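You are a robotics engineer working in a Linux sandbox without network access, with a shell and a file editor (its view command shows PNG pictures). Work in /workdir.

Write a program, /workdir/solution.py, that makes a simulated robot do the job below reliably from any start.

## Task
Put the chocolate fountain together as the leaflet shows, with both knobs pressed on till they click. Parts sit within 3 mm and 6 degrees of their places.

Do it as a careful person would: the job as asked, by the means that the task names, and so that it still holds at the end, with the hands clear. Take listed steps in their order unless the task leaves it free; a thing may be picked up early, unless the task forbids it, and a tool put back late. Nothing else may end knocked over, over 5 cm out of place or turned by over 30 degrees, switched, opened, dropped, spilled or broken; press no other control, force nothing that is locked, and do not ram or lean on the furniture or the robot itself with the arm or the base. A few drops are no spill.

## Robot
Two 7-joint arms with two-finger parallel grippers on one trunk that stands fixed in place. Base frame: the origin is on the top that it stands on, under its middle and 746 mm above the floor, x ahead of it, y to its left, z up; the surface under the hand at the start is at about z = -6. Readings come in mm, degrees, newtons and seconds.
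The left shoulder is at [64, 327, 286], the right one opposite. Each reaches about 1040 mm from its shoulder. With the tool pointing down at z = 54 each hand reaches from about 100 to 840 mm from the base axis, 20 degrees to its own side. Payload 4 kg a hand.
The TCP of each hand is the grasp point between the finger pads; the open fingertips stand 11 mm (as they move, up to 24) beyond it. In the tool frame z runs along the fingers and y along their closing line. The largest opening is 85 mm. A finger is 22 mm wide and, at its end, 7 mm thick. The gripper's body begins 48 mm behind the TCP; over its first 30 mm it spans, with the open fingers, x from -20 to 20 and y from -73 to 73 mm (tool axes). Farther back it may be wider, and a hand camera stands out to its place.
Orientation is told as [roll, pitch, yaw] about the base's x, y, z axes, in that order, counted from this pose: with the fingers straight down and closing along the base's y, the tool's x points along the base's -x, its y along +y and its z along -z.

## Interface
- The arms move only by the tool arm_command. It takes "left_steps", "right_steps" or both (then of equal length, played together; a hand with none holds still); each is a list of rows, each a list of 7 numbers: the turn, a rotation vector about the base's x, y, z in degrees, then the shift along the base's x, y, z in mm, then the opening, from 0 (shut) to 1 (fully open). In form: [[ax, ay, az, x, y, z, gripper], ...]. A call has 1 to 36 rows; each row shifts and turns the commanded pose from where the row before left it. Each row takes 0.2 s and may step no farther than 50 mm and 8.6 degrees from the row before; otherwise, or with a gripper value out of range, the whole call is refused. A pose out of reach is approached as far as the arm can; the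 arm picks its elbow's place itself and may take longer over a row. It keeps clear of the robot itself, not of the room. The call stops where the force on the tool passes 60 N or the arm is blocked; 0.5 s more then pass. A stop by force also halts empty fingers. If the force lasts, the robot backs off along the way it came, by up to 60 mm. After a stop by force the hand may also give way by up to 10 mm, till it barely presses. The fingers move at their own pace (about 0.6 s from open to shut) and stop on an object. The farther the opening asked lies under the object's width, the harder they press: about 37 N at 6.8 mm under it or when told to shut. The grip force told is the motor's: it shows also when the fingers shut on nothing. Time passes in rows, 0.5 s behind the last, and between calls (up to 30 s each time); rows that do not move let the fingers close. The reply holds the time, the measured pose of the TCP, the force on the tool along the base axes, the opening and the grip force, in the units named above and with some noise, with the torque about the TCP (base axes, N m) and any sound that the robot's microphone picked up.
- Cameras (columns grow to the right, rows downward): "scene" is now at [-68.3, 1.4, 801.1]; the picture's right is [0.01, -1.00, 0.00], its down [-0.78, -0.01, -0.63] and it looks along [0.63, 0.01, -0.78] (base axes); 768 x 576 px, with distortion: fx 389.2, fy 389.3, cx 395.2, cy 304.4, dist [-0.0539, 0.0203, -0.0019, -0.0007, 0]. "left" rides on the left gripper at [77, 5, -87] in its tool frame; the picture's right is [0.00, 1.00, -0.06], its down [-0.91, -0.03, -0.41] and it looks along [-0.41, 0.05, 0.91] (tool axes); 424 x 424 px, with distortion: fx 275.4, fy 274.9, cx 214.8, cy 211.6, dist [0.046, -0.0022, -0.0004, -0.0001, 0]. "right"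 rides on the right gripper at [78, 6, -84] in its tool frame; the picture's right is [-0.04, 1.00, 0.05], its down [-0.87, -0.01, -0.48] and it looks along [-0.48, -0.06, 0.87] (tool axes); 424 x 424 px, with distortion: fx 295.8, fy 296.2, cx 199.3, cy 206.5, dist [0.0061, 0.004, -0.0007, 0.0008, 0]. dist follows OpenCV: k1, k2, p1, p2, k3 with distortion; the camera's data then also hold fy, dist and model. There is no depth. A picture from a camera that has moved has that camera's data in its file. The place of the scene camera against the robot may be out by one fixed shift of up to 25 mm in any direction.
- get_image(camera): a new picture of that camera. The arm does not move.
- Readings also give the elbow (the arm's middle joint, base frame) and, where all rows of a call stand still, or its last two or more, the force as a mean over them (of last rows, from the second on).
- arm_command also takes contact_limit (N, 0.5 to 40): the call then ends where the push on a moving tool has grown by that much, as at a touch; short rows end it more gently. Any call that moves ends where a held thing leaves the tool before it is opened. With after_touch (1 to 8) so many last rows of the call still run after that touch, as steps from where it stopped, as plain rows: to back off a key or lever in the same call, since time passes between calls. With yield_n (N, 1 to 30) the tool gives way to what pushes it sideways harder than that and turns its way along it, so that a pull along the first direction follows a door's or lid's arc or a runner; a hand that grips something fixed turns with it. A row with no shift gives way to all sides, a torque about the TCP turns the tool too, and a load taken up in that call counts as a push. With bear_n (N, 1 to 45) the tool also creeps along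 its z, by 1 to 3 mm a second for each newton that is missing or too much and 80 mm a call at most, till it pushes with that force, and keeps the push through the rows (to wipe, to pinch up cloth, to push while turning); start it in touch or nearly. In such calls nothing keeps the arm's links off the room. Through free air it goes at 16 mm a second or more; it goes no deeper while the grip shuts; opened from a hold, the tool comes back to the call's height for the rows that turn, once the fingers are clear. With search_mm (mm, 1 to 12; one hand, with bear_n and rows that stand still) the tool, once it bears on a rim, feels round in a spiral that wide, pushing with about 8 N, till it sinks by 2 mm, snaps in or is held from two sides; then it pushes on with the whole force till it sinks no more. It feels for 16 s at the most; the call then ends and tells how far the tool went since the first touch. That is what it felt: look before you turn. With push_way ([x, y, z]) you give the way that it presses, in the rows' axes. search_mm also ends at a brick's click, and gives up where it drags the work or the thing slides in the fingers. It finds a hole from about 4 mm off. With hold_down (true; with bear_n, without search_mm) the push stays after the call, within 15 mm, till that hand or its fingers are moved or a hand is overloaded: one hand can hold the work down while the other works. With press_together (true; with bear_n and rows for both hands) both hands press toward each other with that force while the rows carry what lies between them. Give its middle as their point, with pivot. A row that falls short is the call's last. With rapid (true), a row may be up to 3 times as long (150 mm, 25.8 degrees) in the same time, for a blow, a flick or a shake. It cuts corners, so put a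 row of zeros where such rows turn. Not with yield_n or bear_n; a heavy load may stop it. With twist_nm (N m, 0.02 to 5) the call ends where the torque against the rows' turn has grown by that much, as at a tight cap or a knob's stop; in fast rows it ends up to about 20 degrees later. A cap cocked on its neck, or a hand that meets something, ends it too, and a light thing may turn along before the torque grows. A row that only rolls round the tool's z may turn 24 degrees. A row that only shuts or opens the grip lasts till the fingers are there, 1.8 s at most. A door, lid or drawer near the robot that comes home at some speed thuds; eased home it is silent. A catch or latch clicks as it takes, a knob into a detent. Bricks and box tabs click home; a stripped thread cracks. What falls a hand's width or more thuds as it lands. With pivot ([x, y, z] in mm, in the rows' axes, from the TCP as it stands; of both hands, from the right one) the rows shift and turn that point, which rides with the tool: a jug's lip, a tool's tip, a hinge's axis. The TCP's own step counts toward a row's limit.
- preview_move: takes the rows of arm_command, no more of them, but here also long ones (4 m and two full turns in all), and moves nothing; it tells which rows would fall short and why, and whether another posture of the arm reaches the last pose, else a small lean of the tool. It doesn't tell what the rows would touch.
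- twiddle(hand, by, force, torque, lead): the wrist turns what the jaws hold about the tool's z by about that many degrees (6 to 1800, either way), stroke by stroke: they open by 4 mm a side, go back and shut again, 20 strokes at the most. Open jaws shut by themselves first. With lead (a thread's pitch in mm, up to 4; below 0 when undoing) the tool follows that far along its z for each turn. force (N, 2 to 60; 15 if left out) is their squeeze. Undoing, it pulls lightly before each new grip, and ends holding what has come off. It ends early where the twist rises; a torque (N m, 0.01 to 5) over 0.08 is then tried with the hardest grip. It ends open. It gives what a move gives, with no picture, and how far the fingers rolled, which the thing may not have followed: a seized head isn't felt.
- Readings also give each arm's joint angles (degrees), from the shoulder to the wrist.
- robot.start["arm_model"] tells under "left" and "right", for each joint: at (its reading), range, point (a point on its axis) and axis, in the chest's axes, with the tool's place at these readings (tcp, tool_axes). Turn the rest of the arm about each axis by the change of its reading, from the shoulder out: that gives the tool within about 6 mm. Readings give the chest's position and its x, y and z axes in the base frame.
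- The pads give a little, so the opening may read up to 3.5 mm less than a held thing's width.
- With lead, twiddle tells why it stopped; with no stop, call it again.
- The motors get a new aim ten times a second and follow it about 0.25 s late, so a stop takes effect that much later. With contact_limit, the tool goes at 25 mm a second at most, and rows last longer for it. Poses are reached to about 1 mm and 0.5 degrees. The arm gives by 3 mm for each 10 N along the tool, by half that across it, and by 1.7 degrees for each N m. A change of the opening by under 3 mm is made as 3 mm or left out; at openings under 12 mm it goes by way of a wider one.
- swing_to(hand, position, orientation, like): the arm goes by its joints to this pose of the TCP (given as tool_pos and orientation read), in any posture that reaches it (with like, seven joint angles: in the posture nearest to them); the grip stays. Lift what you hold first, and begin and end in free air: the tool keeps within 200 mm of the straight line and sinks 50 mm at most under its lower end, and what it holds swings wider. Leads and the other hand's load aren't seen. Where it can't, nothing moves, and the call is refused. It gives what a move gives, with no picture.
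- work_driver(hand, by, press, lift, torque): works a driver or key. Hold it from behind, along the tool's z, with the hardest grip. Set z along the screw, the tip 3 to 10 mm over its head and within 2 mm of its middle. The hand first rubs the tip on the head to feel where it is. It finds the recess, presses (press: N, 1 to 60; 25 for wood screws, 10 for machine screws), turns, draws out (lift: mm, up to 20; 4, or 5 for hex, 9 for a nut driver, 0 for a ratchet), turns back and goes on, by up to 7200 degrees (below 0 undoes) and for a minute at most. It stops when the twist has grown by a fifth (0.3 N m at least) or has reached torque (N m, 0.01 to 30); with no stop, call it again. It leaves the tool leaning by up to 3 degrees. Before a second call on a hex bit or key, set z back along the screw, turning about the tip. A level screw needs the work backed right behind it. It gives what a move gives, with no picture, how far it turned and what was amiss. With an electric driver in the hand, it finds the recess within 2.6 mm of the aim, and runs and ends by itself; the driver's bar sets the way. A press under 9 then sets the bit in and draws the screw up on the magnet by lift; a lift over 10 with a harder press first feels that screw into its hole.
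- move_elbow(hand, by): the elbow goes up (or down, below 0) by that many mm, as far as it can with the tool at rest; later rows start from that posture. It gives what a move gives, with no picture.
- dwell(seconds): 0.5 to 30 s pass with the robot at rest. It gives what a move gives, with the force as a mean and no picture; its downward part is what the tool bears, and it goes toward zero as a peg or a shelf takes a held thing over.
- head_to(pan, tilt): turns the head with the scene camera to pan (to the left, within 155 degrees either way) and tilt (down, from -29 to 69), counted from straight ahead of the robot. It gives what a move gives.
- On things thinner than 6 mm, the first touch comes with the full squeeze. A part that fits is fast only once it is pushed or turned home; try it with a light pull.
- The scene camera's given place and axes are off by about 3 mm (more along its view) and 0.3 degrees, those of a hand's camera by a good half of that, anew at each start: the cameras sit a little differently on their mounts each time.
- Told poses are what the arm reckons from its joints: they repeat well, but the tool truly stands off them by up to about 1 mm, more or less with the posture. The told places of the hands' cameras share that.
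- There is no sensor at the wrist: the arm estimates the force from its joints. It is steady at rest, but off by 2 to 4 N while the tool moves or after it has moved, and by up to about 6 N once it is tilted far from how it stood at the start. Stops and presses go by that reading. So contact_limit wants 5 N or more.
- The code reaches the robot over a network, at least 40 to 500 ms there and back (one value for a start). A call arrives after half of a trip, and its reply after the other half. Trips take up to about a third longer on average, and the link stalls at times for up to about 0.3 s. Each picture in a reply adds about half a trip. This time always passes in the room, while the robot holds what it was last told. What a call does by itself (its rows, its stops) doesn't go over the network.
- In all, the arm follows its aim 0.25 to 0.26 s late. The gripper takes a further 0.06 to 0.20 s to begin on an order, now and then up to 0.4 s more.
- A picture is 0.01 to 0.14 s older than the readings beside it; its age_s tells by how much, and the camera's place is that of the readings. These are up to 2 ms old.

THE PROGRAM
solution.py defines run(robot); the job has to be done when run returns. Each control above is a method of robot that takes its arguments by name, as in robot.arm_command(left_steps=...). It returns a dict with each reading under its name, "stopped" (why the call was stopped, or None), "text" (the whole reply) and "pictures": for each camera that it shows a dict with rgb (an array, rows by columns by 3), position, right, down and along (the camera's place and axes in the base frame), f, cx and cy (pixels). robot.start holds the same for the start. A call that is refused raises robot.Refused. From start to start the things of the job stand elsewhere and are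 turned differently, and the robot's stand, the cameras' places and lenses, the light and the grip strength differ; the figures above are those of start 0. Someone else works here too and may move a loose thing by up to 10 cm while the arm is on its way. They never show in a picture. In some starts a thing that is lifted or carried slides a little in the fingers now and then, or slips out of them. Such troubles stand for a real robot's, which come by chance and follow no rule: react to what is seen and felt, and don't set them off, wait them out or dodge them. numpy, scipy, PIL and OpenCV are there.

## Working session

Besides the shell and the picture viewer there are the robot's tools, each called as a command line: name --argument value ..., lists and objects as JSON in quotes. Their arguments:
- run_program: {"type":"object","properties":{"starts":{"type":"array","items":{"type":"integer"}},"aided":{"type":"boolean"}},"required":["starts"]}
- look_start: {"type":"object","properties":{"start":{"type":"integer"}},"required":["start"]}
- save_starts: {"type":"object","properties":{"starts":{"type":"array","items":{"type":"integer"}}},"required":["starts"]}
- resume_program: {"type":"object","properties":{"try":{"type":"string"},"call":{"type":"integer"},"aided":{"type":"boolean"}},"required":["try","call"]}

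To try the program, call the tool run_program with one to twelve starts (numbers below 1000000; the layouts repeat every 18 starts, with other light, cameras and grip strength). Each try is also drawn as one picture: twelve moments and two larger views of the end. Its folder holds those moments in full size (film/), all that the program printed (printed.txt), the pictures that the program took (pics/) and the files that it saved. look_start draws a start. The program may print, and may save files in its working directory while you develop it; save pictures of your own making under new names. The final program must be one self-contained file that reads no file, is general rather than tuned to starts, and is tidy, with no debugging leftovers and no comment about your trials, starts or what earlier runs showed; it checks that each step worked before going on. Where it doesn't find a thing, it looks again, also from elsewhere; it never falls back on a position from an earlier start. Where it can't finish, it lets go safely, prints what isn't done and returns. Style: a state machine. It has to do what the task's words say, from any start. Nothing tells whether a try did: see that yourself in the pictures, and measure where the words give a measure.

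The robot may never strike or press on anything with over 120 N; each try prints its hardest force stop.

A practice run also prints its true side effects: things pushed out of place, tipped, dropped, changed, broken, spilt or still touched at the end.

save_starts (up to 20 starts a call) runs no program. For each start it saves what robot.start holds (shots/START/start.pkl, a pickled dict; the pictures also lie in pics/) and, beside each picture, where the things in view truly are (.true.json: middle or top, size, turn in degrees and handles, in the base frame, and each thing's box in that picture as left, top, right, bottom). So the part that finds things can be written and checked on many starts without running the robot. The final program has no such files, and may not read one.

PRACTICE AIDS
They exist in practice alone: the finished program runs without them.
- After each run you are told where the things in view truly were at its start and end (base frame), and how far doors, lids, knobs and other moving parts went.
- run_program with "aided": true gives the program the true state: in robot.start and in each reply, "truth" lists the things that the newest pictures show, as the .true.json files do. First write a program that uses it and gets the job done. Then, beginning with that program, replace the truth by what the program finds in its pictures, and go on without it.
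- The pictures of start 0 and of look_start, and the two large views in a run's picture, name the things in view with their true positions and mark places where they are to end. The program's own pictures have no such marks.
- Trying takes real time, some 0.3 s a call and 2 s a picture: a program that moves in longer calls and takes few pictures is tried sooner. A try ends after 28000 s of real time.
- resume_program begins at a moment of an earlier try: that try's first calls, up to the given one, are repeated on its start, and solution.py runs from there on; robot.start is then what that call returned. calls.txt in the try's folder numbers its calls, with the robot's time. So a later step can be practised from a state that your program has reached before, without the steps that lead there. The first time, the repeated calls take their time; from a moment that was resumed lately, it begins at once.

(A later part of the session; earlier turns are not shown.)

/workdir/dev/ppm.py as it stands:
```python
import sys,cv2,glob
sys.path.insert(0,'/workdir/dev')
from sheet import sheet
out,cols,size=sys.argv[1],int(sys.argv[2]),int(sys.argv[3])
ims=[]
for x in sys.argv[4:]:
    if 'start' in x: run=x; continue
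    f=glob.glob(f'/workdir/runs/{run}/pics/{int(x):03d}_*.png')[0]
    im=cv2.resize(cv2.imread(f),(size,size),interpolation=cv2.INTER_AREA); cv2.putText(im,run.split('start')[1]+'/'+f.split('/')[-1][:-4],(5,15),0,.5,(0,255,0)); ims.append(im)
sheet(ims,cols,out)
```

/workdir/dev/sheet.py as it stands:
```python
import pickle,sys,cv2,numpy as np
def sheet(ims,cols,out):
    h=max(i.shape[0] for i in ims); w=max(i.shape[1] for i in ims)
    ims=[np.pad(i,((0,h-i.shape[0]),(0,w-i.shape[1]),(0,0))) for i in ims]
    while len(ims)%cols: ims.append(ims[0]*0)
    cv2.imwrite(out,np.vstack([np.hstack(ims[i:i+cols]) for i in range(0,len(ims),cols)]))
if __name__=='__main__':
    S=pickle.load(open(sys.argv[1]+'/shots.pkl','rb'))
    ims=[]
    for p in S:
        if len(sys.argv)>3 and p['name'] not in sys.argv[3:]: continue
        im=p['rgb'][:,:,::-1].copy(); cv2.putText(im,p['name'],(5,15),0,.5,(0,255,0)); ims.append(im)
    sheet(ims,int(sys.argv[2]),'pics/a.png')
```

View /workdir/runs/038_start128/film.png

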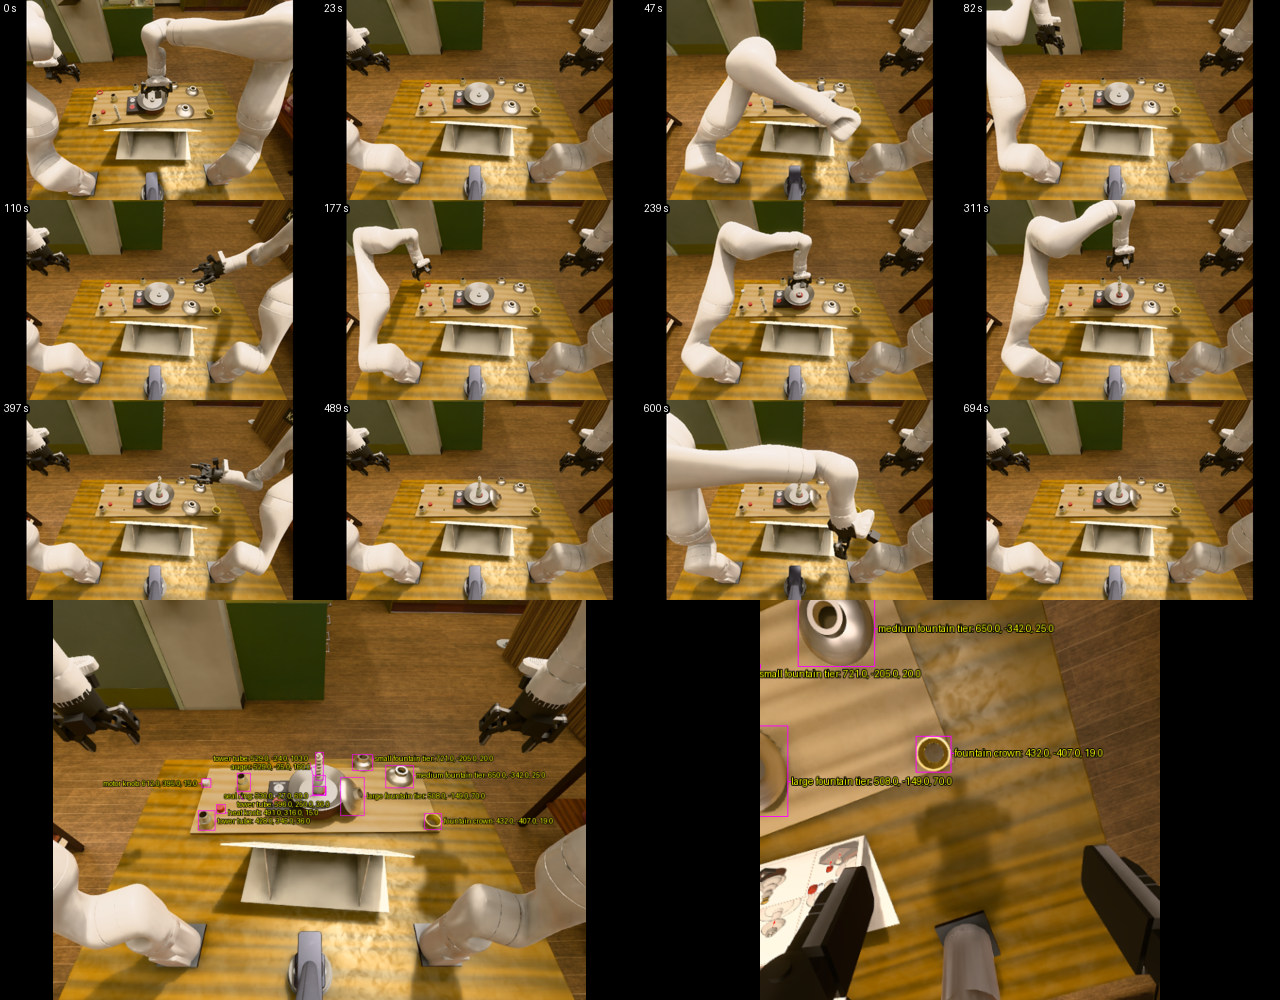

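```bash
cd /workdir && cat src/h_job.py
```

```text
# ------------------------------------------------------------------- the job

PATIENCE = 10
NUDGES = [np.zeros(3), np.zeros(3), *(1.4 * heading(a) for a in (0, 180, 90, 270))]
PRESSES = (14, 19, 24, 29, 34, 39, 45, 45)


class Job:
    """The state machine: each state is a method that returns the next one."""

    def __init__(self, robot):
        self.link = Link(robot)
        self.arms = [Arm(self.link, name) for name in ("left", "right")]
        self.bench = Bench()
        self.rng = np.random.default_rng(0)
        self.todo = list(STEPS)
        self.arm, self.watchers = self.arms[0], []
        self.part = self.plan = self.target = self.place = None
        self.unseen = [Body(Block((200, -900, -50), (1200, 900, 290)), Pose())]
        self.scene_view = self.last_seen = self.trouble = None
        self.shift, self.grip_width, self.snags = np.zeros(3), 0.0, []
        self.setbacks = self.searches = self.carries = self.blocks = 0

    def run(self):
        state = self.overview
        while state:
            try:
                state = state()
            except (Setback, ValueError) as setback:
                self.trouble, self.setbacks = setback, self.setbacks + 1
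                state = [self.recover, self.let_go, self.report][np.clip(self.setbacks - PATIENCE - 3, 0, 2)]

    # --- helpers

    @property
    def step(self):
        return self.todo[0]

    @property
    def seat(self):
        _, seat, rims, top = self.step
        top, *rims = (np.array([top, *rims]) - seat[2]) * self.bench.scale
        return Target(Pose(self.bench.at(seat)), top + HOVER, rims)

    @property
    def clicked(self):
        return bool(self.link.sounds) and self.link.sounds[-1] != "pop"

    @property
    def width(self):
        return self.plan.pick.width

    def lift(self, part):
        """How far a part must go straight up to be free."""
        offset = part.pose.p - self.seat.pose.p
        return max(LIFT, self.seat.rise - offset[2]) if norm(offset[:2]) < 25 else LIFT

    def other(self, arm):
        return self.arms[arm is self.arms[0]]

    def obstacles(self, arm):
        other = self.other(arm)
        known = self.bench.things() + self.bench.ground() if self.bench.fountain else []
        return [MAST, *other.bodies(other.joints), *self.unseen, *known]

    def scene(self, arm, part):
        """What the hand must keep away from at a part, and what its fingers may come close to."""
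        bench, other = self.bench, self.other(arm)
        loose = [body for body in bench.loose() if body is not part]
        return ([MAST, *other.bodies(other.rest), *self.snags, *bench.leaflet, *loose],
                bench.ground() + bench.base() + bench.tower())

    def targets(self, part, direct=True):
        """Where a part may go: its seat, else a free spot on the board, to be taken anew there.

        If it cannot be stood up there, it is laid on its side or aslant so that it tips upright, else upside down.
        """
        bench, shape = self.bench, part.shape
        if direct:
            yield self.seat
        spots = bench.on_board(grid((-60, 101), (-340, 361), 20))
        room = gaps(as_balls(spots + 20 * UP, shape.radius + 15)[:, None], bench.things(part) + self.snags)
        spots = spots[peaks((room + self.rng.uniform(0, 15, len(room))) * (room > 0), spots, 4, 80)]
        for tilt, step in ((0, 360), (-90 if shape.can_lie else 55, 45), (180, 360)):
            for axes, middles in zip(*bench.resting(shape, spots, [tilt], step)):
                yield from (Target(centred(shape, middle, axes).pose, LIFT, []) for middle in middles)

    def plan_for(self, parts, direct):
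        """The best way to take one of some like parts to the first target that can be had; None if there is none."""
        holds = [Hold(arm, part, self.lift(part), self.scene(arm, part), *grip)
                 for arm in self.arms for part in parts for grip in grip_poses(part, self.bench.scale)]
        return next(filter(None, (plan_move(holds, target) for target in self.targets(parts[0], direct))), None)

    def travel(self, arm, goal):
        """Takes an arm to a posture; if it is hemmed in, it first edges out."""
        obstacles = self.obstacles(arm)
        if not arm.travel(goal, obstacles):
            steps = [np.r_[0, 0, 0, shift] for shift in arm.way_out(obstacles)]
            log("edge out", len(steps))
            if not steps or arm.rows(steps, contact_limit=10)["stopped"] or not arm.travel(goal, obstacles):
                raise Setback(f"there is no clear way for the {arm.name} arm")

    def park(self, arm):
        """Takes an arm to its rest; if there is no way, the other one first."""
        if not arm.resting and not arm.travel(arm.rest, self.obstacles(arm)):
            self.travel(self.other(arm), self.other(arm).rest)
            self.travel(arm, arm.rest)

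    def picture(self, name):
        picture = self.link.call("get_image", camera=name)["pictures"][name]
        blockers = [body for arm in self.arms
                    for body in (arm.hand_bodies(arm.pose) if arm.name == name else arm.bodies(arm.joints))]
        return View(picture, name, self.bench.mounts, blockers)

    def aim_camera(self, arm, points, earlier, distances, tilts, extra=()):
        """Brings the arm's camera to where it adds most to earlier views of the points; tells whether it could."""
        obstacles, hiders = [*self.obstacles(arm), *extra], [*self.bench.things(), *extra]
        free = (posture for posture in vantages(arm, points, earlier, distances, tilts, hiders, self.rng)
                if gaps(arm.balls(posture[None]), obstacles)[0] > 18)
        return any(arm.travel(posture, obstacles, ROOMS[:1]) for posture in itertools.islice(free, 4))

    def look_at(self, arm, points, views, distances):
        """A list with one new view of the points by the arm's camera; empty if the arm can get none."""
        self.arm = arm
        earlier = [(view.shows(points, self.bench.things()), unit(view.camera.p - points)) for view in views]
        return [self.picture(arm.name)] if self.aim_camera(arm, points, earlier, distances, (-15, 65)) else []

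    def comb(self, arms, looks, distances, points, places):
        """Has each of the arms take some looks at the points, and seeks the lost parts at the places."""
        bench, seat = self.bench, self.seat
        tallest = max([70, *(part.shape.height for part in bench.lost())])
        self.unseen = [Body(Block((*TABLE[0], -50), (*TABLE[1], tallest)), bench.board)]
        feet = [MAST, *(arm.bodies(arm.rest)[0] for arm in self.arms)]
        points, places = (spots[gaps(as_balls(spots * [1, 1, 0])[:, None], feet) > 10] for spots in (points, places))
        points[:, 2] = bench.floor(points) + 15
        views = []
        for arm in arms:
            self.park(self.other(arm))
            if norm((points - seat.pose.p)[:, :2]).min() < 40:
                for _ in range(2):
                    views += self.look_at(arm, np.array(circle(seat.pose.p + 20 * UP, 35)), views, (220, 280))
            for _ in range(looks):
                views += self.look_at(arm, points, views, distances)
            self.park(arm)
        bench.follow_base(views, [])
        bench.take_stock([self.picture("scene"), *views], places, self.seat, self.step.kind)
        self.unseen = []

    def look_at_fountain(self, part):
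        """Views by the working and the watching hand, each laid on the fountain so that its camera's errors cancel."""
        views = [self.picture(arm.name) for arm in (self.arm, *self.watchers)]
        if self.bench.follow_base(views, [part]):
            raise Setback("the fountain's base has been moved")
        views[0].shift = self.shift
        for view, spread in zip(views, [(0.5, 0.5, 0.3), (1.5, 1.5, 1)]):
            self.bench.register(view, self.seat.pose.p, [part], spread)
        self.shift = views[0].shift
        log("shifts", *[view.shift for view in views], angle_between(views[0].camera.p - part.middle, views[-1].camera.p - part.middle), quiet=True)
        return views

    def look_at_part(self):
        """Measures the chosen part anew from where the hand is; gives the pose in which to grip it."""
        part, pick = self.part, self.plan.pick
        self.bench.relocate(part, [self.picture(self.arm.name)])
        if not part.pose:
            raise Setback(f"the {part.kind} is not where it was")
        if angle_between(part.pose.axis, pick.pose.axis) > 25:
            raise Setback(f"the {part.kind} lies another way round")
        return Pose(part.pose.p, turn_onto(pick.pose.axis, part.pose.axis) @ pick.pose.R) @ self.plan.grip

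    def tool_over_target(self, height):
        """The tool's pose that holds the part squarely at a height over its target."""
        held, target = self.arm.held.pose, self.target.pose
        foot = target.p - self.shift + NUDGES[self.blocks] + UP * height
        return Pose(foot, turn_onto(held.axis, target.axis) @ held.R) @ self.arm.load.pose.inverse()

    def height_over_target(self):
        return (self.arm.held.pose.p + self.shift - self.target.pose.p)[2]

    def engaged(self):
        """Whether the part is so far down that it may be let go."""
        return self.height_over_target() < min(self.target.rims, default=30) - 3.5

    # --- states

    def overview(self):
        """Clears the head camera's view, and finds the fountain's base and the leaflet roughly."""
        bench = self.bench
        for arm in self.arms:
            if arm.pose.p[2] < 365:
                arm.glide(arm.pose.moved(UP * (370 - arm.pose.p[2])))
        for arm in self.arms:
            self.park(arm)
        bench.mounts["scene"] = Pose()
        for pan, tilt in np.roll([(0, 52), (-15, 48), (15, 48), (0, 40)], -self.setbacks, axis=0).tolist():
            self.link.call("head_to", pan=pan, tilt=tilt)
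            view = self.picture("scene")
            found = find_fountain([view], grid((300, 850), (-350, 350), 5, 8), range(-90, 90, 3))
            leaflet = found and find_leaflet(view, found[0], found[0].p[2] - 14)
            if leaflet:
                bench.fountain, bench.board, bench.scale = found[0], *found
                bench.leaflet, self.scene_view = leaflet, view
                self.unseen = [Body(Block((-220, -500, -50), (270, 520, 170)), bench.fountain)]
                return self.survey
        raise Setback("the fountain's base and its leaflet are not in sight")

    def survey(self):
        """Looks at the base and the board with both hands, measures them, and finds the parts."""
        bench, scene = self.bench, self.scene_view
        base = bench.at([*circle((0, 0, 90), 95)[::3], *DISCS, (0, 0, 92)]) + UP
        board = bench.at(grid((-200, 250), (-440, 470), 40, 15))
        close, wide = [], []
        for arm in self.arms:
            own = []
            for distances in ((300, 340), (230, 280), (230, 280)):
                own += self.look_at(arm, base, own, distances)
            close += own
            half = board[arm.side * bench.fountain.local(board)[:, 1] > -40]
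            for _ in range(4):
                wide += self.look_at(arm, half, close + wide, (310, 420))
            self.park(arm)
        rough, yaw = bench.fountain, round(bearing(bench.fountain.R[:, 0]))
        places = np.concatenate([grid((-40, 40), (-40, 40), 3, z) + rough.p * [1, 1, 0] for z in (-8, 0, 8, 16, 24)])
        found = find_fountain(close[::2], places, range(yaw - 8, yaw + 9))
        if not found:
            raise Setback("the hands' cameras do not show the fountain's base")
        bench.fountain, bench.board, bench.scale = found[0], *found
        bench.mounts["scene"] = Pose((bench.fountain.p - rough.p) @ scene.told.R)
        views = [scene, *close, *wide]
        bench.calibrate(views, (9, 6, 4.5, 3, 2.25, 1.5))
        bench.leaflet = find_leaflet(scene, bench.fountain, bench.at(BOARD[0])[2]) or bench.leaflet
        bench.learn_tints(views)
        bench.parts = [Part(kind, shape) for kind, shape in part_shapes(bench.scale).items()
                       for step in STEPS if step.kind == kind]
        bench.take_stock(views, bench.at(grid((-240, 280), (-500, 520), 3.5)))
        bench.calibrate(views, (2.25, 1.5, 1.5))
        self.unseen, self.searches = [], 1
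        return self.inspect

    def choose(self):
        """Counts a step as done once its part sits; else picks hand and grip for the part, or for one in its way."""
        if not self.todo:
            return self.finish
        if self.clicked and "knob" in self.step.kind:
            return self.advance
        bench = self.bench
        ready = [part for part in bench.loose() if part.kind == self.step.kind]
        for part in ready:
            if sits(part, self.seat):
                self.part = part
                return self.press if "knob" in part.kind else self.advance
        if self.setbacks >= PATIENCE:
            return self.finish
        if bench.lost() and self.searches < (2 if ready else 5):
            return self.search
        if not ready:
            self.trouble = f"the {self.step.kind} is nowhere to be seen, or cannot be taken"
            return self.finish
        for parts in (ready, *([part] for part in bench.neighbours(ready[0]))):
            self.plan = self.plan_for(parts, parts is ready)
            if self.plan:
                self.arm, self.part, self.last_seen = self.plan.arm, self.plan.part, self.plan.part.middle
                return self.reach
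        self.snags, self.last_seen, ready[0].pose = [], ready[0].middle, None
        raise Setback(f"there is no way to take the {self.step.kind}")

    def search(self):
        """Looks again for the lost parts: first where one was last, then all over the table."""
        self.searches += 1
        if self.searches == 1 and self.last_seen is not None:
            points, places = (self.last_seen + grid((-150, 151), (-150, 151), step) for step in (25, 3))
            self.comb([self.arm], 3, (280, 380), points, places)
        else:
            points, places = (self.bench.on_board(grid(*zip(*TABLE), step)) for step in (45, 3.5))
            self.comb(self.arms, 6, (280, 380), points, places)
        return self.inspect

    def inspect(self):
        """Takes a closer look wherever a lost part seems to be."""
        for spot in self.bench.hunches():
            if self.bench.lost():
                log("hunch", spot)
                points, places = (spot + grid((-36, 37), (-36, 37), step) for step in (18, 3))
                self.comb([self.arms[int(spot[1] < 0)]], 3, (230, 340), points, places)
        return self.choose

    def reach(self):
        """Brings the open hand before the part."""
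        self.park(self.other(self.arm))
        self.travel(self.arm, self.plan.pick.postures[0])
        return self.grasp

    def grasp(self):
        """Closes in on the part, looking at it on the way, grips it and lifts it."""
        arm, part, width = self.arm, self.part, self.width
        tool = self.look_at_part()
        arm.set_opening(width + SLACK)
        for distance in (35, 0):
            if not arm.glide(tool.moved(-distance * tool.axis), 20, touch=7):
                self.snags += [Body(pad, arm.pose.moved(3 * tool.axis)) for pad in finger_blocks(arm.width)[:2]]
                part.pose = None
                raise Setback(f"the hand met something on its way to the {part.kind}")
            tool = self.look_at_part()
        if part.kind == "seal ring":
            arm.glide(tool.moved(-(1 + 0.5 * min(self.setbacks, 3)) * part.pose.axis), 10)
            arm.set_opening(width - RING_SQUEEZE, 8)
            arm.least_width = 0.0
        else:
            arm.glide(tool, 10)
            arm.set_opening(width - SQUEEZE)
            arm.least_width = width - 0.8 * SQUEEZE
        log("grasp", width, arm.width, arm.reading("finger_force"))
        lifted, pose, part.pose = tool.moved(UP * self.lift(part)), part.pose, None
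        if not arm.least_width < arm.width < width + 3:
            raise Setback(f"the fingers have not closed on the {part.kind}")
        arm.load = Body(part.shape, (tool if part.kind == "seal ring" else arm.pose).inverse() @ pose)
        self.searches, self.carries, self.snags, self.grip_width = 0, 0, [], arm.width
        self.link.sounds.clear()
        arm.glide(lifted, 25, touch=15)
        return self.carry

    def carry(self):
        """Takes the part over its seat, or over a free spot if it cannot be seated with this grip."""
        arm, part = self.arm, self.part
        self.park(self.other(arm))
        self.carries, self.blocks, self.shift, self.watchers = self.carries + 1, 0, np.zeros(3), []
        hopeful = self.carries <= 3 and self.setbacks < PATIENCE and arm.width > self.grip_width - 2
        for self.target in self.targets(part, hopeful and part.kind == self.step.kind):
            self.place = nearest_passage(arm, passages(arm, self.target.pose, arm.load.pose.inverse(),
                                                       upward(self.target.rise), backward, self.width,
                                                       self.scene(arm, part)))
            if self.place:
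                log("carry", self.target.pose.p, self.place.cost)
                self.travel(arm, self.place.postures[0])
                return self.watch if self.target.rims else self.align
        raise Setback(f"there is no way to set the {part.kind} down")

    def watch(self):
        """Brings the idle hand to where it sees the held part and its target from another side."""
        arm, idle, shape, (pose, rise, _) = self.arm, self.other(self.arm), self.part.shape, self.target
        skin = shape.skin(12)
        points = np.concatenate([arm.held.pose(skin), pose(skin)])
        work = [body for joints in self.place.postures[[0, 2, 3]] for body in arm.bodies(joints)]
        self.unseen = [Body(shape.filled, pose.moved(UP * height)) for height in np.linspace(0, rise, 5)]
        own = [(True, unit((arm.pose @ arm.camera).p - arm.held.middle))] * 2
        if any(self.aim_camera(idle, points, own, distances, (15, 88), work) for distances in ((220, 290), (290, 400))):
            self.watchers = [idle]
        self.unseen = []
        return self.align

    def align(self):
        """Measures how the part sits in the fingers, and where it is against the fountain."""
        arm, kind = self.arm, self.part.kind
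        views = self.look_at_fountain(arm.held)
        tool = arm.pose.moved(self.shift)
        expected = Body(self.part.shape, tool @ arm.load.pose)
        if kind == "seal ring":
            seen = self.bench.locate_held_ring(views[0], expected, tool, arm.width)
            if not seen:
                arm.load = None
        else:
            seen = abs(arm.width - self.grip_width) < 2 and self.bench.locate_held(kind, views, expected, tool)
        if seen:
            arm.load.pose = tool.inverse() @ seen.pose
        elif self.target.rims or not arm.load:
            raise Setback(f"the {kind} does not show between the pads")
        return self.lower

    def lower(self):
        """Lowers the part to just above the next rim, or gently past it, or onto its seat."""
        arm, height, ring = self.arm, self.height_over_target(), self.part.kind == "seal ring"
        rim = max((rim for rim in self.target.rims if rim < height + 1), default=None)
        if rim is None:
            stages, then = [(3, 12), (1.5 if ring else -8, 4)], self.release
        elif height > rim + 9:
            stages, then = [(rim + 5, 25)], self.align
        elif ring and arm.opening < self.width - RING_SQUEEZE / 2:
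            stages, then = [(rim + 1, 8)], self.ease
        else:
            stages, then = [(rim - 4, 5)], self.lower
        for goal, speed in [(height, 15), *stages]:
            if not arm.glide(self.tool_over_target(goal), speed, touch=6) or self.height_over_target() > goal + 2.9:
                log("touch", self.height_over_target(), goal, arm.reading("contact_force"))
                return self.release if self.engaged() else self.feel if "knob" in self.part.kind else self.retry
        return then

    def feel(self):
        """Feels with the knob's hole for the shaft that it has come down on."""
        self.arm.hold(5, bear_n=8, search_mm=2.5, push_way=[0, 0, -1])
        self.arm.aim = self.arm.pose
        log("feel", self.height_over_target())
        return self.release if self.engaged() else self.retry

    def ease(self):
        """Lets the ring spring back far enough to pass over the boss."""
        self.arm.set_opening(self.width - RING_SQUEEZE / 2 + 0.5)
        return self.lower

    def retry(self):
        """Lifts a part that has caught on something, to aim it anew; a twisted ring is at last left in the bowl."""
        if self.blocks + 1 == len(NUDGES):
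            if self.part.kind == "seal ring":
                return self.release
            raise Setback(f"the {self.part.kind} does not go down")
        self.blocks += 1
        self.arm.glide(self.arm.aim.moved(7 * UP), 15)
        return self.align

    def release(self):
        """Opens the fingers, with the ring's at an even height, and draws the hand back."""
        arm, part = self.arm, self.part
        log("release", self.height_over_target(), arm.reading("contact_force"))
        part.pose, self.last_seen, arm.load = arm.held.pose, arm.held.middle, None
        if part.kind == "seal ring":
            widths = np.linspace(arm.opening, OPEN, 7)
            arm.rows([np.r_[0, 0, 0, -change * arm.aim.axis] for change in np.diff(tip_reach(widths))], widths[1:])
        else:
            arm.set_opening(self.width + SLACK, 1 if self.target.rims else 9)
        arm.glide(arm.aim.moved(backward(arm.aim)), 50)
        arm.set_opening(OPEN)
        if not self.target.rims:
            raise Setback(f"the {part.kind} had to be set aside")
        return self.verify

    def verify(self):
        """Sees whether the part has come to rest on its seat."""
        part = self.part
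        released, part.pose = Body(part.shape, part.pose), None
        self.bench.locate_over(part, self.look_at_fountain(released), self.seat)
        if not (part.pose and sits(part, self.seat)):
            part.pose = None
            raise Setback(f"the {part.kind} does not sit in its place")
        return self.choose

    def press(self):
        """Presses the knob with the shut fingertips, harder and harder till it clicks."""
        knob = self.part
        tips = Pose(UP * (knob.shape.height + tip_reach(0)), tool_axes(0, 0))
        for arm in (self.arm, self.other(self.arm)):
            ways = passages(arm, self.seat.pose, tips, backward, backward, 0, self.scene(arm, knob))
            way = nearest_passage(arm, ways)
            if way:
                break
        else:
            raise Setback(f"there is no way to press the {knob.kind}")
        self.arm, (above, _, touching, _) = arm, way.path
        self.park(self.other(arm))
        arm.set_opening(0)
        self.travel(arm, way.postures[0])
        if arm.glide(touching.moved(5 * UP), 25, touch=7) and not arm.glide(touching.moved(-5 * UP), 5, touch=6):
            for force in PRESSES:
                if not self.clicked:
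                    arm.hold(7, bear_n=force)
                    log("press", force, arm.pose.p - touching.p, arm.reading("contact_force"))
        arm.glide(above, 50)
        arm.glide(Pose(arm.aim.p + above.p - arm.pose.p, above.R), 50)
        arm.set_opening(OPEN)
        if not self.clicked:
            knob.pose = None
            raise Setback(f"the {knob.kind} has not clicked")
        return self.advance

    def advance(self):
        """Goes on to the leaflet's next step."""
        self.part.pose, self.part.seated = self.part.pose or self.seat.pose, True
        self.todo.pop(0)
        self.link.sounds.clear()
        self.setbacks, self.searches, self.last_seen = 0, 0, None
        for arm in self.arms:
            arm.shunned.clear()
        return self.choose

    def recover(self):
        """Gets the hand clear after a setback, and goes on from what is known."""
        arm = self.arm
        for either in self.arms:
            either.shunned.append(either.goal)
        if self.bench.parts:
            self.unseen = []
        if arm.load:
            arm.hold(1)
            if norm((arm.held.pose.p - self.seat.pose.p)[:2]) < 25:
                rise = self.seat.rise - (arm.held.pose.p - self.seat.pose.p)[2]
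                if rise > 2 and not arm.glide(arm.aim.moved(rise * UP), 25, touch=15):
                    return self.release
            return self.carry
        if arm.loss is not None:
            self.last_seen, arm.loss = arm.loss, None
        if self.plan and arm.opening < self.width:
            arm.set_opening(self.width + SLACK)
        hand = hand_balls(round(OPEN))
        poses = [arm.aim.moved(shift) for shift in (0, backward(arm.aim))]
        here, back = gaps(np.array([np.c_[pose(hand[:, :3]), hand[:, 3]] for pose in poses]), self.obstacles(arm))
        if back > min(here, 10):
            arm.glide(poses[1], 25, touch=15)
        arm.set_opening(OPEN)
        return self.choose if self.bench.parts else self.overview if self.setbacks < 4 else self.finish

    def let_go(self):
        """Gives up: sets what the hand still holds down right where it is."""
        arm = self.arm
        if arm.load:
            arm.load = None
            arm.glide(arm.aim.moved(UP * (self.bench.on_board(BOARD[0])[2] - arm.aim.p[2])), 20, touch=7)
            arm.set_opening(self.width + SLACK, 9)
            arm.glide(arm.aim.moved(backward(arm.aim)), 25, touch=15)
        return self.finish

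    def finish(self):
        """Takes both hands away from the work."""
        for arm in self.arms:
            self.park(arm)
        return self.report

    def report(self):
        if self.todo:
            print(f"Not done: {', '.join(step.kind for step in self.todo)} ({self.trouble}).")
        else:
            print("The fountain is put together, and both knobs have clicked.")


def run(robot):
    Job(robot).run()
```

```bash
cd /workdir && sed -n 150,205p runs/038_start128/calls.txt | tr '\n' ';'; echo; ls runs/038_start128/pics | grep png | tr '\n' ' '; du -sh runs/038_start*; free -m; nproc; df -h /workdir | tail -1
```

```text
150 387.1 s get_image;151 396.9 s swing_to;152 400.9 s swing_to;153 404.5 s swing_to;154 408.2 s swing_to;155 411.8 s swing_to;156 413.7 s swing_to;157 414.2 s get_image;158 416.3 s arm_command;159 419.0 s arm_command;160 419.5 s get_image;161 422.6 s arm_command;162 423.1 s get_image;163 424.5 s arm_command;164 426.3 s arm_command;165 429.1 s arm_command;166 431.5 s swing_to;167 433.4 s arm_command;168 437.1 s arm_command;169 438.7 s arm_command;170 442.0 s swing_to;171 442.5 s get_image;172 446.4 s swing_to;173 448.1 s swing_to;174 448.6 s get_image;175 451.4 s swing_to;176 456.7 s swing_to;177 457.2 s get_image;178 463.3 s swing_to;179 468.9 s swing_to;180 469.4 s get_image;181 477.1 s swing_to;182 479.1 s swing_to;183 479.6 s get_image;184 488.3 s swing_to;185 489.1 s get_image;186 522.3 s swing_to;187 522.8 s get_image;188 526.8 s swing_to;189 527.3 s get_image;190 531.7 s swing_to;191 532.3 s get_image;192 537.3 s swing_to;193 538.0 s get_image;194 547.9 s swing_to;195 548.5 s get_image;196 553.7 s swing_to;197 554.2 s get_image;198 557.4 s swing_to;199 560.0 s swing_to;200 560.5 s get_image;201 564.3 s swing_to;202 564.8 s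 get_image;203 568.6 s swing_to;204 571.8 s swing_to;205 573.3 s swing_to;
000_left.png 000_right.png 000_scene.png 010_scene.png 013_left.png 016_left.png 023_left.png 027_left.png 034_left.png 039_left.png 042_left.png 046_right.png 049_right.png 054_right.png 056_right.png 059_right.png 063_right.png 065_right.png 070_left.png 073_left.png 075_left.png 084_left.png 085_right.png 089_left.png 090_right.png 103_left.png 104_right.png 108_left.png 111_left.png 113_left.png 122_left.png 123_right.png 126_left.png 127_right.png 137_left.png 138_right.png 142_left.png 145_left.png 147_left.png 159_left.png 160_right.png 163_left.png 164_right.png 170_left.png 171_right.png 180_left.png 181_right.png 189_right.png 193_right.png 195_right.png 205_right.png 208_right.png 211_right.png 215_right.png 218_right.png 220_scene.png 223_right.png 225_right.png 227_right.png 229_scene.png 231_left.png 233_left.png 236_left.png 238_left.png 243_left.png 247_left.png 253_left.png 259_left.png 262_right.png 265_right.png 269_right.png 274_right.png 279_right.png 281_right.png 285_right.png 287_right.png 290_scene.png 43M	runs/038_start124
33M	runs/038_start125
38M	runs/038_start126
35M	runs/038_start127
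28M	runs/038_start128
40M	runs/038_start129
37M	runs/038_start130
38M	runs/038_start131
39M	runs/038_start132
40M	runs/038_start133
               total        used        free      shared  buff/cache   available
Mem:            3984         368        3633          13         214        3616
Swap:              0           0           0
2
/dev/vda        252G  9.2G   73G  12% /
```

```bash
cd /workdir && cat src/e_zbench.py
```

```text
class Part(Body):
    """A loose part; its pose is None while it is not known."""

    def __init__(self, kind, shape):
        super().__init__(shape, None)
        self.kind, self.seated = kind, False


def refit(views, body, others, shift=4.0, tilt=8.0, reaches=(4.5, 3, 3, 1.5, 1.5), axes=np.eye(3)):
    """The body moved onto the pictures' edges, by about the given shift and tilt at most.

    Bright things look a little too large, so their size in a picture is not trusted for their distance.
    """
    def moved(x):
        R = turn(axes @ x[3:6]) @ turn(body.pose.axis * x[6])
        return [Body(body.shape, body.pose.turned(R, body.middle).moved(axes @ x[:3]))]

    def nearer(view, x):
        return view.camera.moved(x[7] * (body.middle - view.camera.p))

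    spread = np.r_[np.ones(3) * shift, np.ones(3) * tilt, 60 if isinstance(body.shape, Auger) else 1e-3, 0.025]
    return moved(fit(views, moved, spread, others, reaches, nearer))[0]


def right_way_round(views, knob, others):
    """The knob, turned end for end if that agrees better with where the pictures show its hole."""
    votes = 0.0
    for view, (z, sense) in itertools.product(views, ((knob.shape.height, 1), (0, -1))):
        middle, rim = (knob.pose(circle((0, 0, z), radius)[::4]) for radius in (1.5, 7.5))
        sight = view.camera.p - middle[0]
        facing = sense * unit(sight) @ knob.pose.axis
        if facing > 0.3 and view.shows(rim, others).all():
            hole = view.brightness(middle).min() < view.brightness(rim).min() - 0.3
            votes += sense * (2 if hole else -1) * facing / norm(sight)
    return knob.reversed() if votes > 0 else knob


def along_coil(views, auger, others):
    """The auger screwed along its coil, which looks the same everywhere and either way round, till its ends match."""
    ends = [(0, np.eye(3)), (auger.shape.height, turn([180, 0, 0]))]
    moves = [Pose(UP * z, turn(UP * 360 * z / auger.shape.pitch) @ flip)
             for end, flip in ends for z in end + np.arange(-32, 33, 4)]
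    best = max((Body(auger.shape, auger.pose @ move) for move in moves), key=lambda body: support(views, body, others))
    return refit(views, best, others)


def sits(body, seat):
    """Whether a body is in its place on a seat."""
    offset = body.middle - seat.pose(body.shape.middle)
    return norm(offset[:2]) < 3 and abs(offset[2]) < 2.5 and angle_between(body.pose.axis, UP) < 5


def nearby(views, body, reach):
    """The body moved sideways, within some reach, to where it best matches the pictures."""
    shifts = grid((-reach, reach + 1), (-reach, reach + 1), 1)
    scores = sweep(views, body.shape, [body.pose.R], body.middle + shifts)[0] - norm(shifts) / 400
    return Body(body.shape, body.pose.moved(shifts[scores.argmax()]))


class Bench:
    """What is known of the work place: the fountain's base, the leaflet, the loose parts and the cameras' mounts."""

    def __init__(self):
        self.mounts = {name: Pose() for name in ("scene", "left", "right")}
        self.board_tints = {}
        self.fountain, self.board, self.scale = None, None, 1.0
        self.leaflet, self.parts, self.glimpses = [], [], []

    def at(self, points):
        return self.fountain(np.asarray(points, float) * self.scale)

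    def on_board(self, points):
        return self.board(np.asarray(points, float) * self.scale)

    def base(self):
        return [*fountain_bodies(self.fountain, self.scale)[:-1], Body(Block(*PANEL, self.scale), self.fountain)]

    def ground(self):
        table = Block((-900, -1100, -90), (600, 1100, BOARD[0][2]), self.scale)
        return [Body(table, self.board), Body(Block(*BOARD, self.scale), self.board)]

    def things(self, without=None):
        """All that stands on the table and the board."""
        return self.base() + self.leaflet + [part for part in self.parts if part.pose and part is not without]

    def solids(self, without=None):
        """The things, with the parts' hollows filled."""
        return [Body(body.shape.filled, body.pose) if isinstance(body, Part) else body for body in self.things(without)]

    def loose(self):
        return [part for part in self.parts if part.pose and not part.seated]

    def neighbours(self, part):
        """The loose parts of other kinds close to a part, the nearest first."""
        skin = as_balls(part.pose(part.shape.skin(8)))
        rooms = {other: gaps(skin, [other]) for other in self.loose() if other.kind != part.kind}
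        return [other for other in sorted(rooms, key=rooms.get) if rooms[other] < 35]

    def lost(self):
        return [part for part in self.parts if not part.pose]

    def tower(self):
        return [part for part in self.parts if part.seated]

    def floor(self, points):
        """Height of the table, the board, the panel or the bowl under each point."""
        height = np.full(len(points), float(BOARD[0][2]))
        for pose, (low, high) in ((self.board, BOARD), (self.fountain, PANEL)):
            local = pose.local(points) / self.scale
            height[np.all((local[:, :2] > low[:2]) & (local[:, :2] < high[:2]), axis=1)] = high[2]
        radius, (rim, bottom) = norm(local[:, :2]), BOWL[6:8]
        height = np.where(radius < rim[0], np.interp(radius, *zip(bottom, rim)), height)
        return self.fountain.p[2] + height * self.scale

    def calibrate(self, views, reaches):
        """Fits the base's pose and scale together with the errors of the cameras' told poses."""
        names = list(self.mounts)

        def bodies(x):
            pose, scale = Pose(self.fountain.p + x[:3], turn(UP * x[3]) @ self.fountain.R), self.scale + x[4]
            return [*fountain_bodies(pose, scale), Body(Block(*PANEL, scale), pose), Body(Block(*BOARD, scale), pose)]

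        def mount(name, x):
            error = x[5:].reshape(-1, 6)[names.index(name)]
            return Pose(error[:3], turn(error[3:]))

        spread = [8, 8, 6, 3, 0.03] + [15] * 3 + [0.3] * 3 + [1.7, 1.7, 2.5, 0.2, 0.2, 0.2] * 2
        start = np.concatenate([np.zeros(5)] + [np.r_[pose.p, rotvec_of(pose.R)] for pose in self.mounts.values()])
        x = fit(views, bodies, spread, self.things()[len(self.base()):], reaches,
                lambda view, x: view.told @ mount(view.name, x), start)
        self.fountain = self.board = bodies(x)[0].pose
        self.scale += x[4]
        self.mounts.update({name: mount(name, x) for name in names})

    def register(self, view, seat, hiders, spread):
        """Shifts a view's camera so that the fountain round a seat lies on the picture's edges."""
        fixed = [*fountain_bodies(self.fountain, self.scale), *self.tower()]
        near = [body for body in fixed if norm((body.middle - seat)[:2]) < 80]
        far = [body for body in fixed if body not in near and not isinstance(body.shape, Wire)]
        camera = view.camera
        view.shift = view.shift + fit([view], lambda _: near, spread, [*hiders, *far, self.base()[-1]],
                                      (4.5, 3, 2.25, 1.5), lambda _, x: camera.moved(x))

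    def follow_base(self, views, hiders):
        """Tells whether the views show the base to have been moved; if so it is placed anew, with the tower."""
        def bodies(pose):
            return [*fountain_bodies(pose, self.scale), Body(Block(*PANEL, self.scale), pose)]

        def fitted(start):
            def pose(x):
                return Pose(start.p + [x[0], x[1], 0], turn(UP * x[2]) @ start.R)
            return pose(fit(views, lambda x: bodies(pose(x)), (5, 5, 2), hiders, (7.5, 4.5, 3, 2.25, 1.5)))

        hiders = [*hiders, *self.leaflet, *self.tower()]
        poses = [self.fountain, fitted(self.fountain)]
        (before, sight), (after, _) = (support(views, bodies(pose)[0], hiders) for pose in poses)
        log("base", before, after, sight, poses[1].p - poses[0].p, quiet=True)
        if max(before, after) < 0.2 and sight > 0.5:
            yaw = round(bearing(self.fountain.R[:, 0]))
            found = find_fountain(views, self.fountain.p + grid((-120, 121), (-120, 121), 3),
                                  range(yaw - 46, yaw + 47, 2), [self.scale])
            poses.append(fitted(found[0]) if found else self.fountain)
            after = support(views, bodies(poses[-1])[0], hiders)[0]
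        corners = [(0, 0, 0), *DISCS]
        moved = norm(poses[-1](corners) - self.fountain(corners)).max()
        if after < max(0.3, before + 0.1) or sight < 0.5 or moved < max(4.5, 14 / len(views)):
            return False
        for part in self.tower():
            part.pose = poses[-1] @ self.fountain.inverse() @ part.pose
        self.fountain = poses[-1]
        return True

    def learn_tints(self, views):
        board = self.on_board(grid((-120, 160), (-400, 420), 20))
        for name in self.mounts:
            samples = [view.tints(board, self.things()) for view in views if view.name == name]
            self.board_tints[name] = np.median(np.concatenate(samples), axis=0)

    def upright_poses(self, shape, places):
        """Ways and middles for a part that stands, or leans over an edge of the board."""
        standing = np.c_[places[:, :2], self.floor(places)] + shape.middle
        poses = [(shape.SPINS, standing)]
        local = self.board.local(places)[:, :2]
        low, high = (np.array(corner[:2]) * self.scale for corner in BOARD)
        for axis, sense in itertools.product((0, 1), (1, -1)):
            beyond = sense * (local[:, axis] - (high if sense > 0 else low)[axis])
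            along = (local[:, 1 - axis] > low[1 - axis]) & (local[:, 1 - axis] < high[1 - axis])
            band = along & (beyond > -2) & (beyond < 0.8 * shape.radius)
            if band.any() and shape.height < 2 * shape.radius:
                slope = min(-BOARD[0][2] * self.scale / (1.45 * shape.radius), 0.7)
                axes = turn_onto(UP, UP + sense * slope * self.board.R[:, axis])
                feet = np.c_[places[band, :2], self.board.p[2] - slope * beyond[band]]
                poses.append(([axes], feet + axes @ shape.middle))
        return poses

    def resting(self, shape, places, tilts, step):
        """Ways and middles for a part that rests on the floor at some tilts, all round in steps."""
        ways = [turn(UP * yaw) @ turn([0, tilt, 0]) for tilt in tilts for yaw in range(0, 360, step)]
        skin = shape.filled.skin(14) - shape.middle
        middles = np.repeat(places[None], len(ways), axis=0)
        for axes, row in zip(ways, middles):
            points = (row[:, None] + skin @ axes.T).reshape(-1, 3)
            row[:, 2] += (self.floor(points) - points[:, 2]).reshape(len(row), len(skin)).max(axis=1)
        return ways, middles

    def fallen_poses(self, shape, places):
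        """Ways and middles for a part that lies on its side or upside down."""
        if isinstance(shape, Auger):
            return [self.resting(shape, places, [90], 6)]
        return [self.resting(shape, places, [tilt], step) for tilt, step in [(180, 360), (90, 15)][:1 + shape.can_lie]]

    def propped_poses(self, shape, places):
        """Ways and middles for a part that rests aslant."""
        step, tilts = (10, (60, 70, 80)) if isinstance(shape, Auger) else (24, (15, 32, 50, 72))
        return [self.resting(shape, places, [tilt, 180 - tilt], step) for tilt in tilts]

    def measure(self, views, body, others, **spread):
        """Refits a part at rest; one that comes out nearly upright on the floor is set exactly so."""
        body = refit(views, body, others, **spread)
        if body.shape.reversible and body.pose.axis[2] < 0:
            body = body.reversed()
        if isinstance(body.shape, Knob):
            body = right_way_round(views, body, others)
        if isinstance(body.shape, Auger) and body.pose.axis[2] < 0.9 and len(views) > 2:
            body = along_coil(views, body, others)
        floor = self.floor(body.middle[None])[0]
        if angle_between(body.pose.axis, UP) < 6 and abs(body.pose.p[2] - floor) < 3:
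            level = body.pose.turned(turn_onto(body.pose.axis, UP), body.middle)
            body = refit(views, Body(body.shape, level.moved(UP * (floor - level.p[2]))), others,
                         (2, 2, 1e-3), 1e-3, (2.25, 1.5))
        return body

    def relocate(self, part, views):
        """Measures a loose part anew where it was; its pose is lost if it does not show there."""
        others = self.things(part)
        bodies = [self.measure(views, start, others, shift=2, tilt=3, reaches=(6, 4.5, 3, 1.5, 1.5))
                  for start in (part, nearby(views, part, 6))]
        marks = [self.mark(part.kind, body, views, others, True) - 0.05 * (body is not bodies[0]) for body in bodies]
        log("look", max(marks), bodies[np.argmax(marks)].middle - part.middle, angle_between(bodies[np.argmax(marks)].pose.axis, part.pose.axis), np.array(marks), quiet=len(views) > 1)
        part.pose = bodies[np.argmax(marks)].pose if max(marks) > least_mark(part.kind, True) else None

    def take_stock(self, views, places, seat=None, kind=None):
        """Forgets parts that the views show to be gone, and looks for lost ones: at a seat, then at the places."""
        for part in self.loose():
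            if support(views, part, self.things(part))[1] > 1.2:
                self.relocate(part, views)
        for part in [part for part in self.lost() if part.kind == kind][:1]:
            self.locate_over(part, views, seat)
        marks, self.glimpses = {part: least_mark(part.kind) for part in self.lost()}, []
        for poses, part in itertools.product((self.upright_poses, self.fallen_poses, self.propped_poses), marks):
            if not part.pose:
                marks[part] = self.locate(part, views, places, poses, marks[part])
            elif marks[part] < least_mark(part.kind) + 0.1:
                around = places[norm((places - part.middle)[:, :2]) < 30]
                marks[part] = self.locate(part, views, around, poses, marks[part] + 0.03)

    def hunches(self):
        """The few free places where lost parts have just shown best, though too faintly to be sure."""
        kinds = {part.kind for part in self.lost()}
        scores = np.array([(kind in kinds) * (mark / least_mark(kind) - 0.7) for kind, mark, _ in self.glimpses])
        spots = np.reshape([middle for _, _, middle in self.glimpses], (-1, 3))
        return spots[peaks(scores * (gaps(as_balls(spots)[:, None], self.solids()) > 2), spots, 3, 40)]

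    def locate_over(self, part, views, seat):
        """Looks for a part on its seat or caught above it, and sets its pose if it is there."""
        others, heights = self.things(part), np.arange(0, seat.rise, 1.5)
        scores = sweep(views, part.shape, [np.eye(3)], seat.pose.p + part.shape.middle + heights[:, None] * UP)[0]
        starts = [seat.pose @ Pose(UP * heights[i], spin)
                  for i in [0, *peaks(scores, heights[:, None], 2, 5)] for spin in part.shape.SPINS]
        starts.append(nearby(views, Body(part.shape, seat.pose), 3).pose)
        bodies = [refit(views, Body(part.shape, pose), others, 1.5, 3) for pose in starts]
        marks = [self.mark(part.kind, body, views, others, True) - 0.08 * (not sits(body, seat)) for body in bodies]
        log("over", part.kind, len(views), np.array(marks), bodies[np.argmax(marks)].pose.p - seat.pose.p, angle_between(bodies[np.argmax(marks)].pose.axis, UP))
        part.pose = bodies[np.argmax(marks)].pose if max(marks) > least_mark(part.kind, True) + 0.04 else None

    def locate(self, part, views, places, poses, best):
        """Looks for a part in some poses at the places, and gives the best mark.

        The part's pose is set where two or more views show it better than the best mark so far.
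        """
        others = self.solids(part)
        if poses != self.upright_poses:
            spots = np.c_[places[:, :2], self.floor(places) + min(part.shape.radius, part.shape.height / 2)]
            votes = [view.shows(spots, others) * (view.striking[view.cells(view.pixels(spots))] - 0.5)
                     for view in views]
            places = places[np.sum(votes, axis=0) > 0]
        rough = []
        for ways, middles in poses(part.shape, places):
            middles = np.broadcast_to(middles, (len(ways), *middles.shape[-2:]))
            middles = middles[:, gaps(as_balls(middles.mean(axis=0))[:, None], others) > 2]
            for axes, row, scores in zip(ways, middles, sweep(views, part.shape, ways, middles, others)):
                for i in peaks(scores, row, 8, 14):
                    body = centred(part.shape, row[i], axes)
                    rough.append((scores[i] + 0.32 * gleam(part.kind, body, views, others), body))
        tried = []
        for _, body in sorted(rough, key=lambda entry: -entry[0]):
            if len(tried) < 10 and sum(norm(body.middle - middle) < 30 for middle in tried) < 4:
                tried.append(body.middle)
                near = [view for view in views if view.shows(body.middle[None], others)[0]]
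                body = self.measure(near, body, others)
                mark = self.mark(part.kind, body, near, others)
                if gaps(as_balls(body.pose(part.shape.skin(8))), others + self.ground()) > -4:
                    self.glimpses.append((part.kind, mark, body.middle))
                    if mark > best and len(near) > 1:
                        best, part.pose = mark, body.pose
        log("locate", part.kind, poses.__name__, best, part.pose and part.middle, part.pose and angle_between(part.pose.axis, UP), quiet=True)
        return best

    def locate_held(self, kind, views, body, tool):
        """A part as it now sits between the pads, where it may have slid and tipped; None if it does not show."""
        others, rough = self.things(), []
        slides = grid((-16, 17), (-16, 17), 2) @ tool.R.T[[0, 2, 1]]
        for tilt in range(-33, 34, 3):
            pose = body.pose.turned(turn(tilt * tool.R[:, 1]), tool([0, 0, 12]))
            middles = pose(body.shape.middle) + slides
            scores = sweep(views, body.shape, [pose.R], middles)[0] - abs(tilt) / 500 - norm(slides) / 400
            rough.append((scores.max(), centred(body.shape, middles[scores.argmax()], pose.R)))
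        starts = [body, *(start for _, start in sorted(rough, key=lambda entry: -entry[0])[:4])]
        bodies = [refit(views, start, others, (2, 1, 2), (1, 2.5, 1), (6, 4.5, 3, 3, 1.5, 1.5), tool.R)
                  for start in starts]
        doubts = [0.05 * (found is not bodies[0]) + angle_between(found.pose.axis, body.pose.axis) / 300
                  + norm(found.middle - body.middle) / 200 for found in bodies]
        marks = [self.mark(kind, found, views, others, True) - doubt / len(views)
                 for found, doubt in zip(bodies, doubts)]
        log("held", len(views), np.array(marks), (bodies[np.argmax(marks)].middle - body.middle) @ tool.R, rotvec_of(turn_onto(body.pose.axis, bodies[np.argmax(marks)].pose.axis)) @ tool.R)
        return bodies[np.argmax(marks)] if max(marks) > least_mark(kind, True) - 0.03 else None

    def locate_held_ring(self, view, ring, tool, width):
        """The ring, squeezed oval, where the picture shows its colour between the pads; None if it does not show."""
        outer, wall = ring.shape.radius, ring.shape.length[0]
        across = (width - wall) / 2
        oval = np.array(circle((0, 0, 0), 1)) * [1.8 * (outer - wall / 2) - 0.8 * across, across, 0]
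        way = unit(np.cross(tool.R[:, 1], ring.pose.axis))
        axes = np.array([way, tool.R[:, 1], ring.pose.axis])
        slides = np.arange(-12, 12.5, 0.5)
        points = np.array([ring.middle + slides[:, None, None] * way + oval @ turn([0, tilt, 0]) @ axes
                           for tilt in range(-50, 51, 10)])
        colours = np.maximum(view.rgb[view.cells(view.pixels(points))], 0) + 6
        redness = np.log(colours[..., 0] / colours[..., 1]) - self.board_tints[view.name][0]
        shares = np.mean(redness > TINTS["seal ring"][0][0], axis=2).max(axis=0)
        log("held ring", shares.max(), slides[shares > shares.max() - 0.04].mean())
        if shares.max() < 0.55:
            return None
        return Body(ring.shape, ring.pose.moved(way * slides[shares > shares.max() - 0.04].mean()))

    def has_colour(self, kind, body, views, others):
        core = Body(getattr(body.shape, "core", body.shape).slim, body.pose)
        skin = body.pose(core.shape.skin(4))
        tints = [tint for view in views for tint in view.tints(skin, [core, *others]) - self.board_tints[view.name]]
        low, high = TINTS.get(kind, STEEL_TINT)
        return bool(tints) and np.all((np.median(tints, axis=0) > low) & (np.median(tints, axis=0) < high))

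    def mark(self, kind, body, views, others, expected=False):
        """How well the pictures bear out that a part of this kind is there.

        Shiny parts take on the hand's colour when it is near, so an expected one is known by its edges alone.
        """
        if (kind == "seal ring" or not expected) and not self.has_colour(kind, body, views, others):
            return 0.0
        share, sight = support(views, body, others)
        return (share + 0.22 * gleam(kind, body, views, others)) * sight / (sight + 0.15)
```

```bash
cd /workdir && python3 dev/ppm.py /tmp/s128.png 4 380 038_start128 189 193 195 205 208 211 215 218 223 225 227 262
```

```text
(no output)
```

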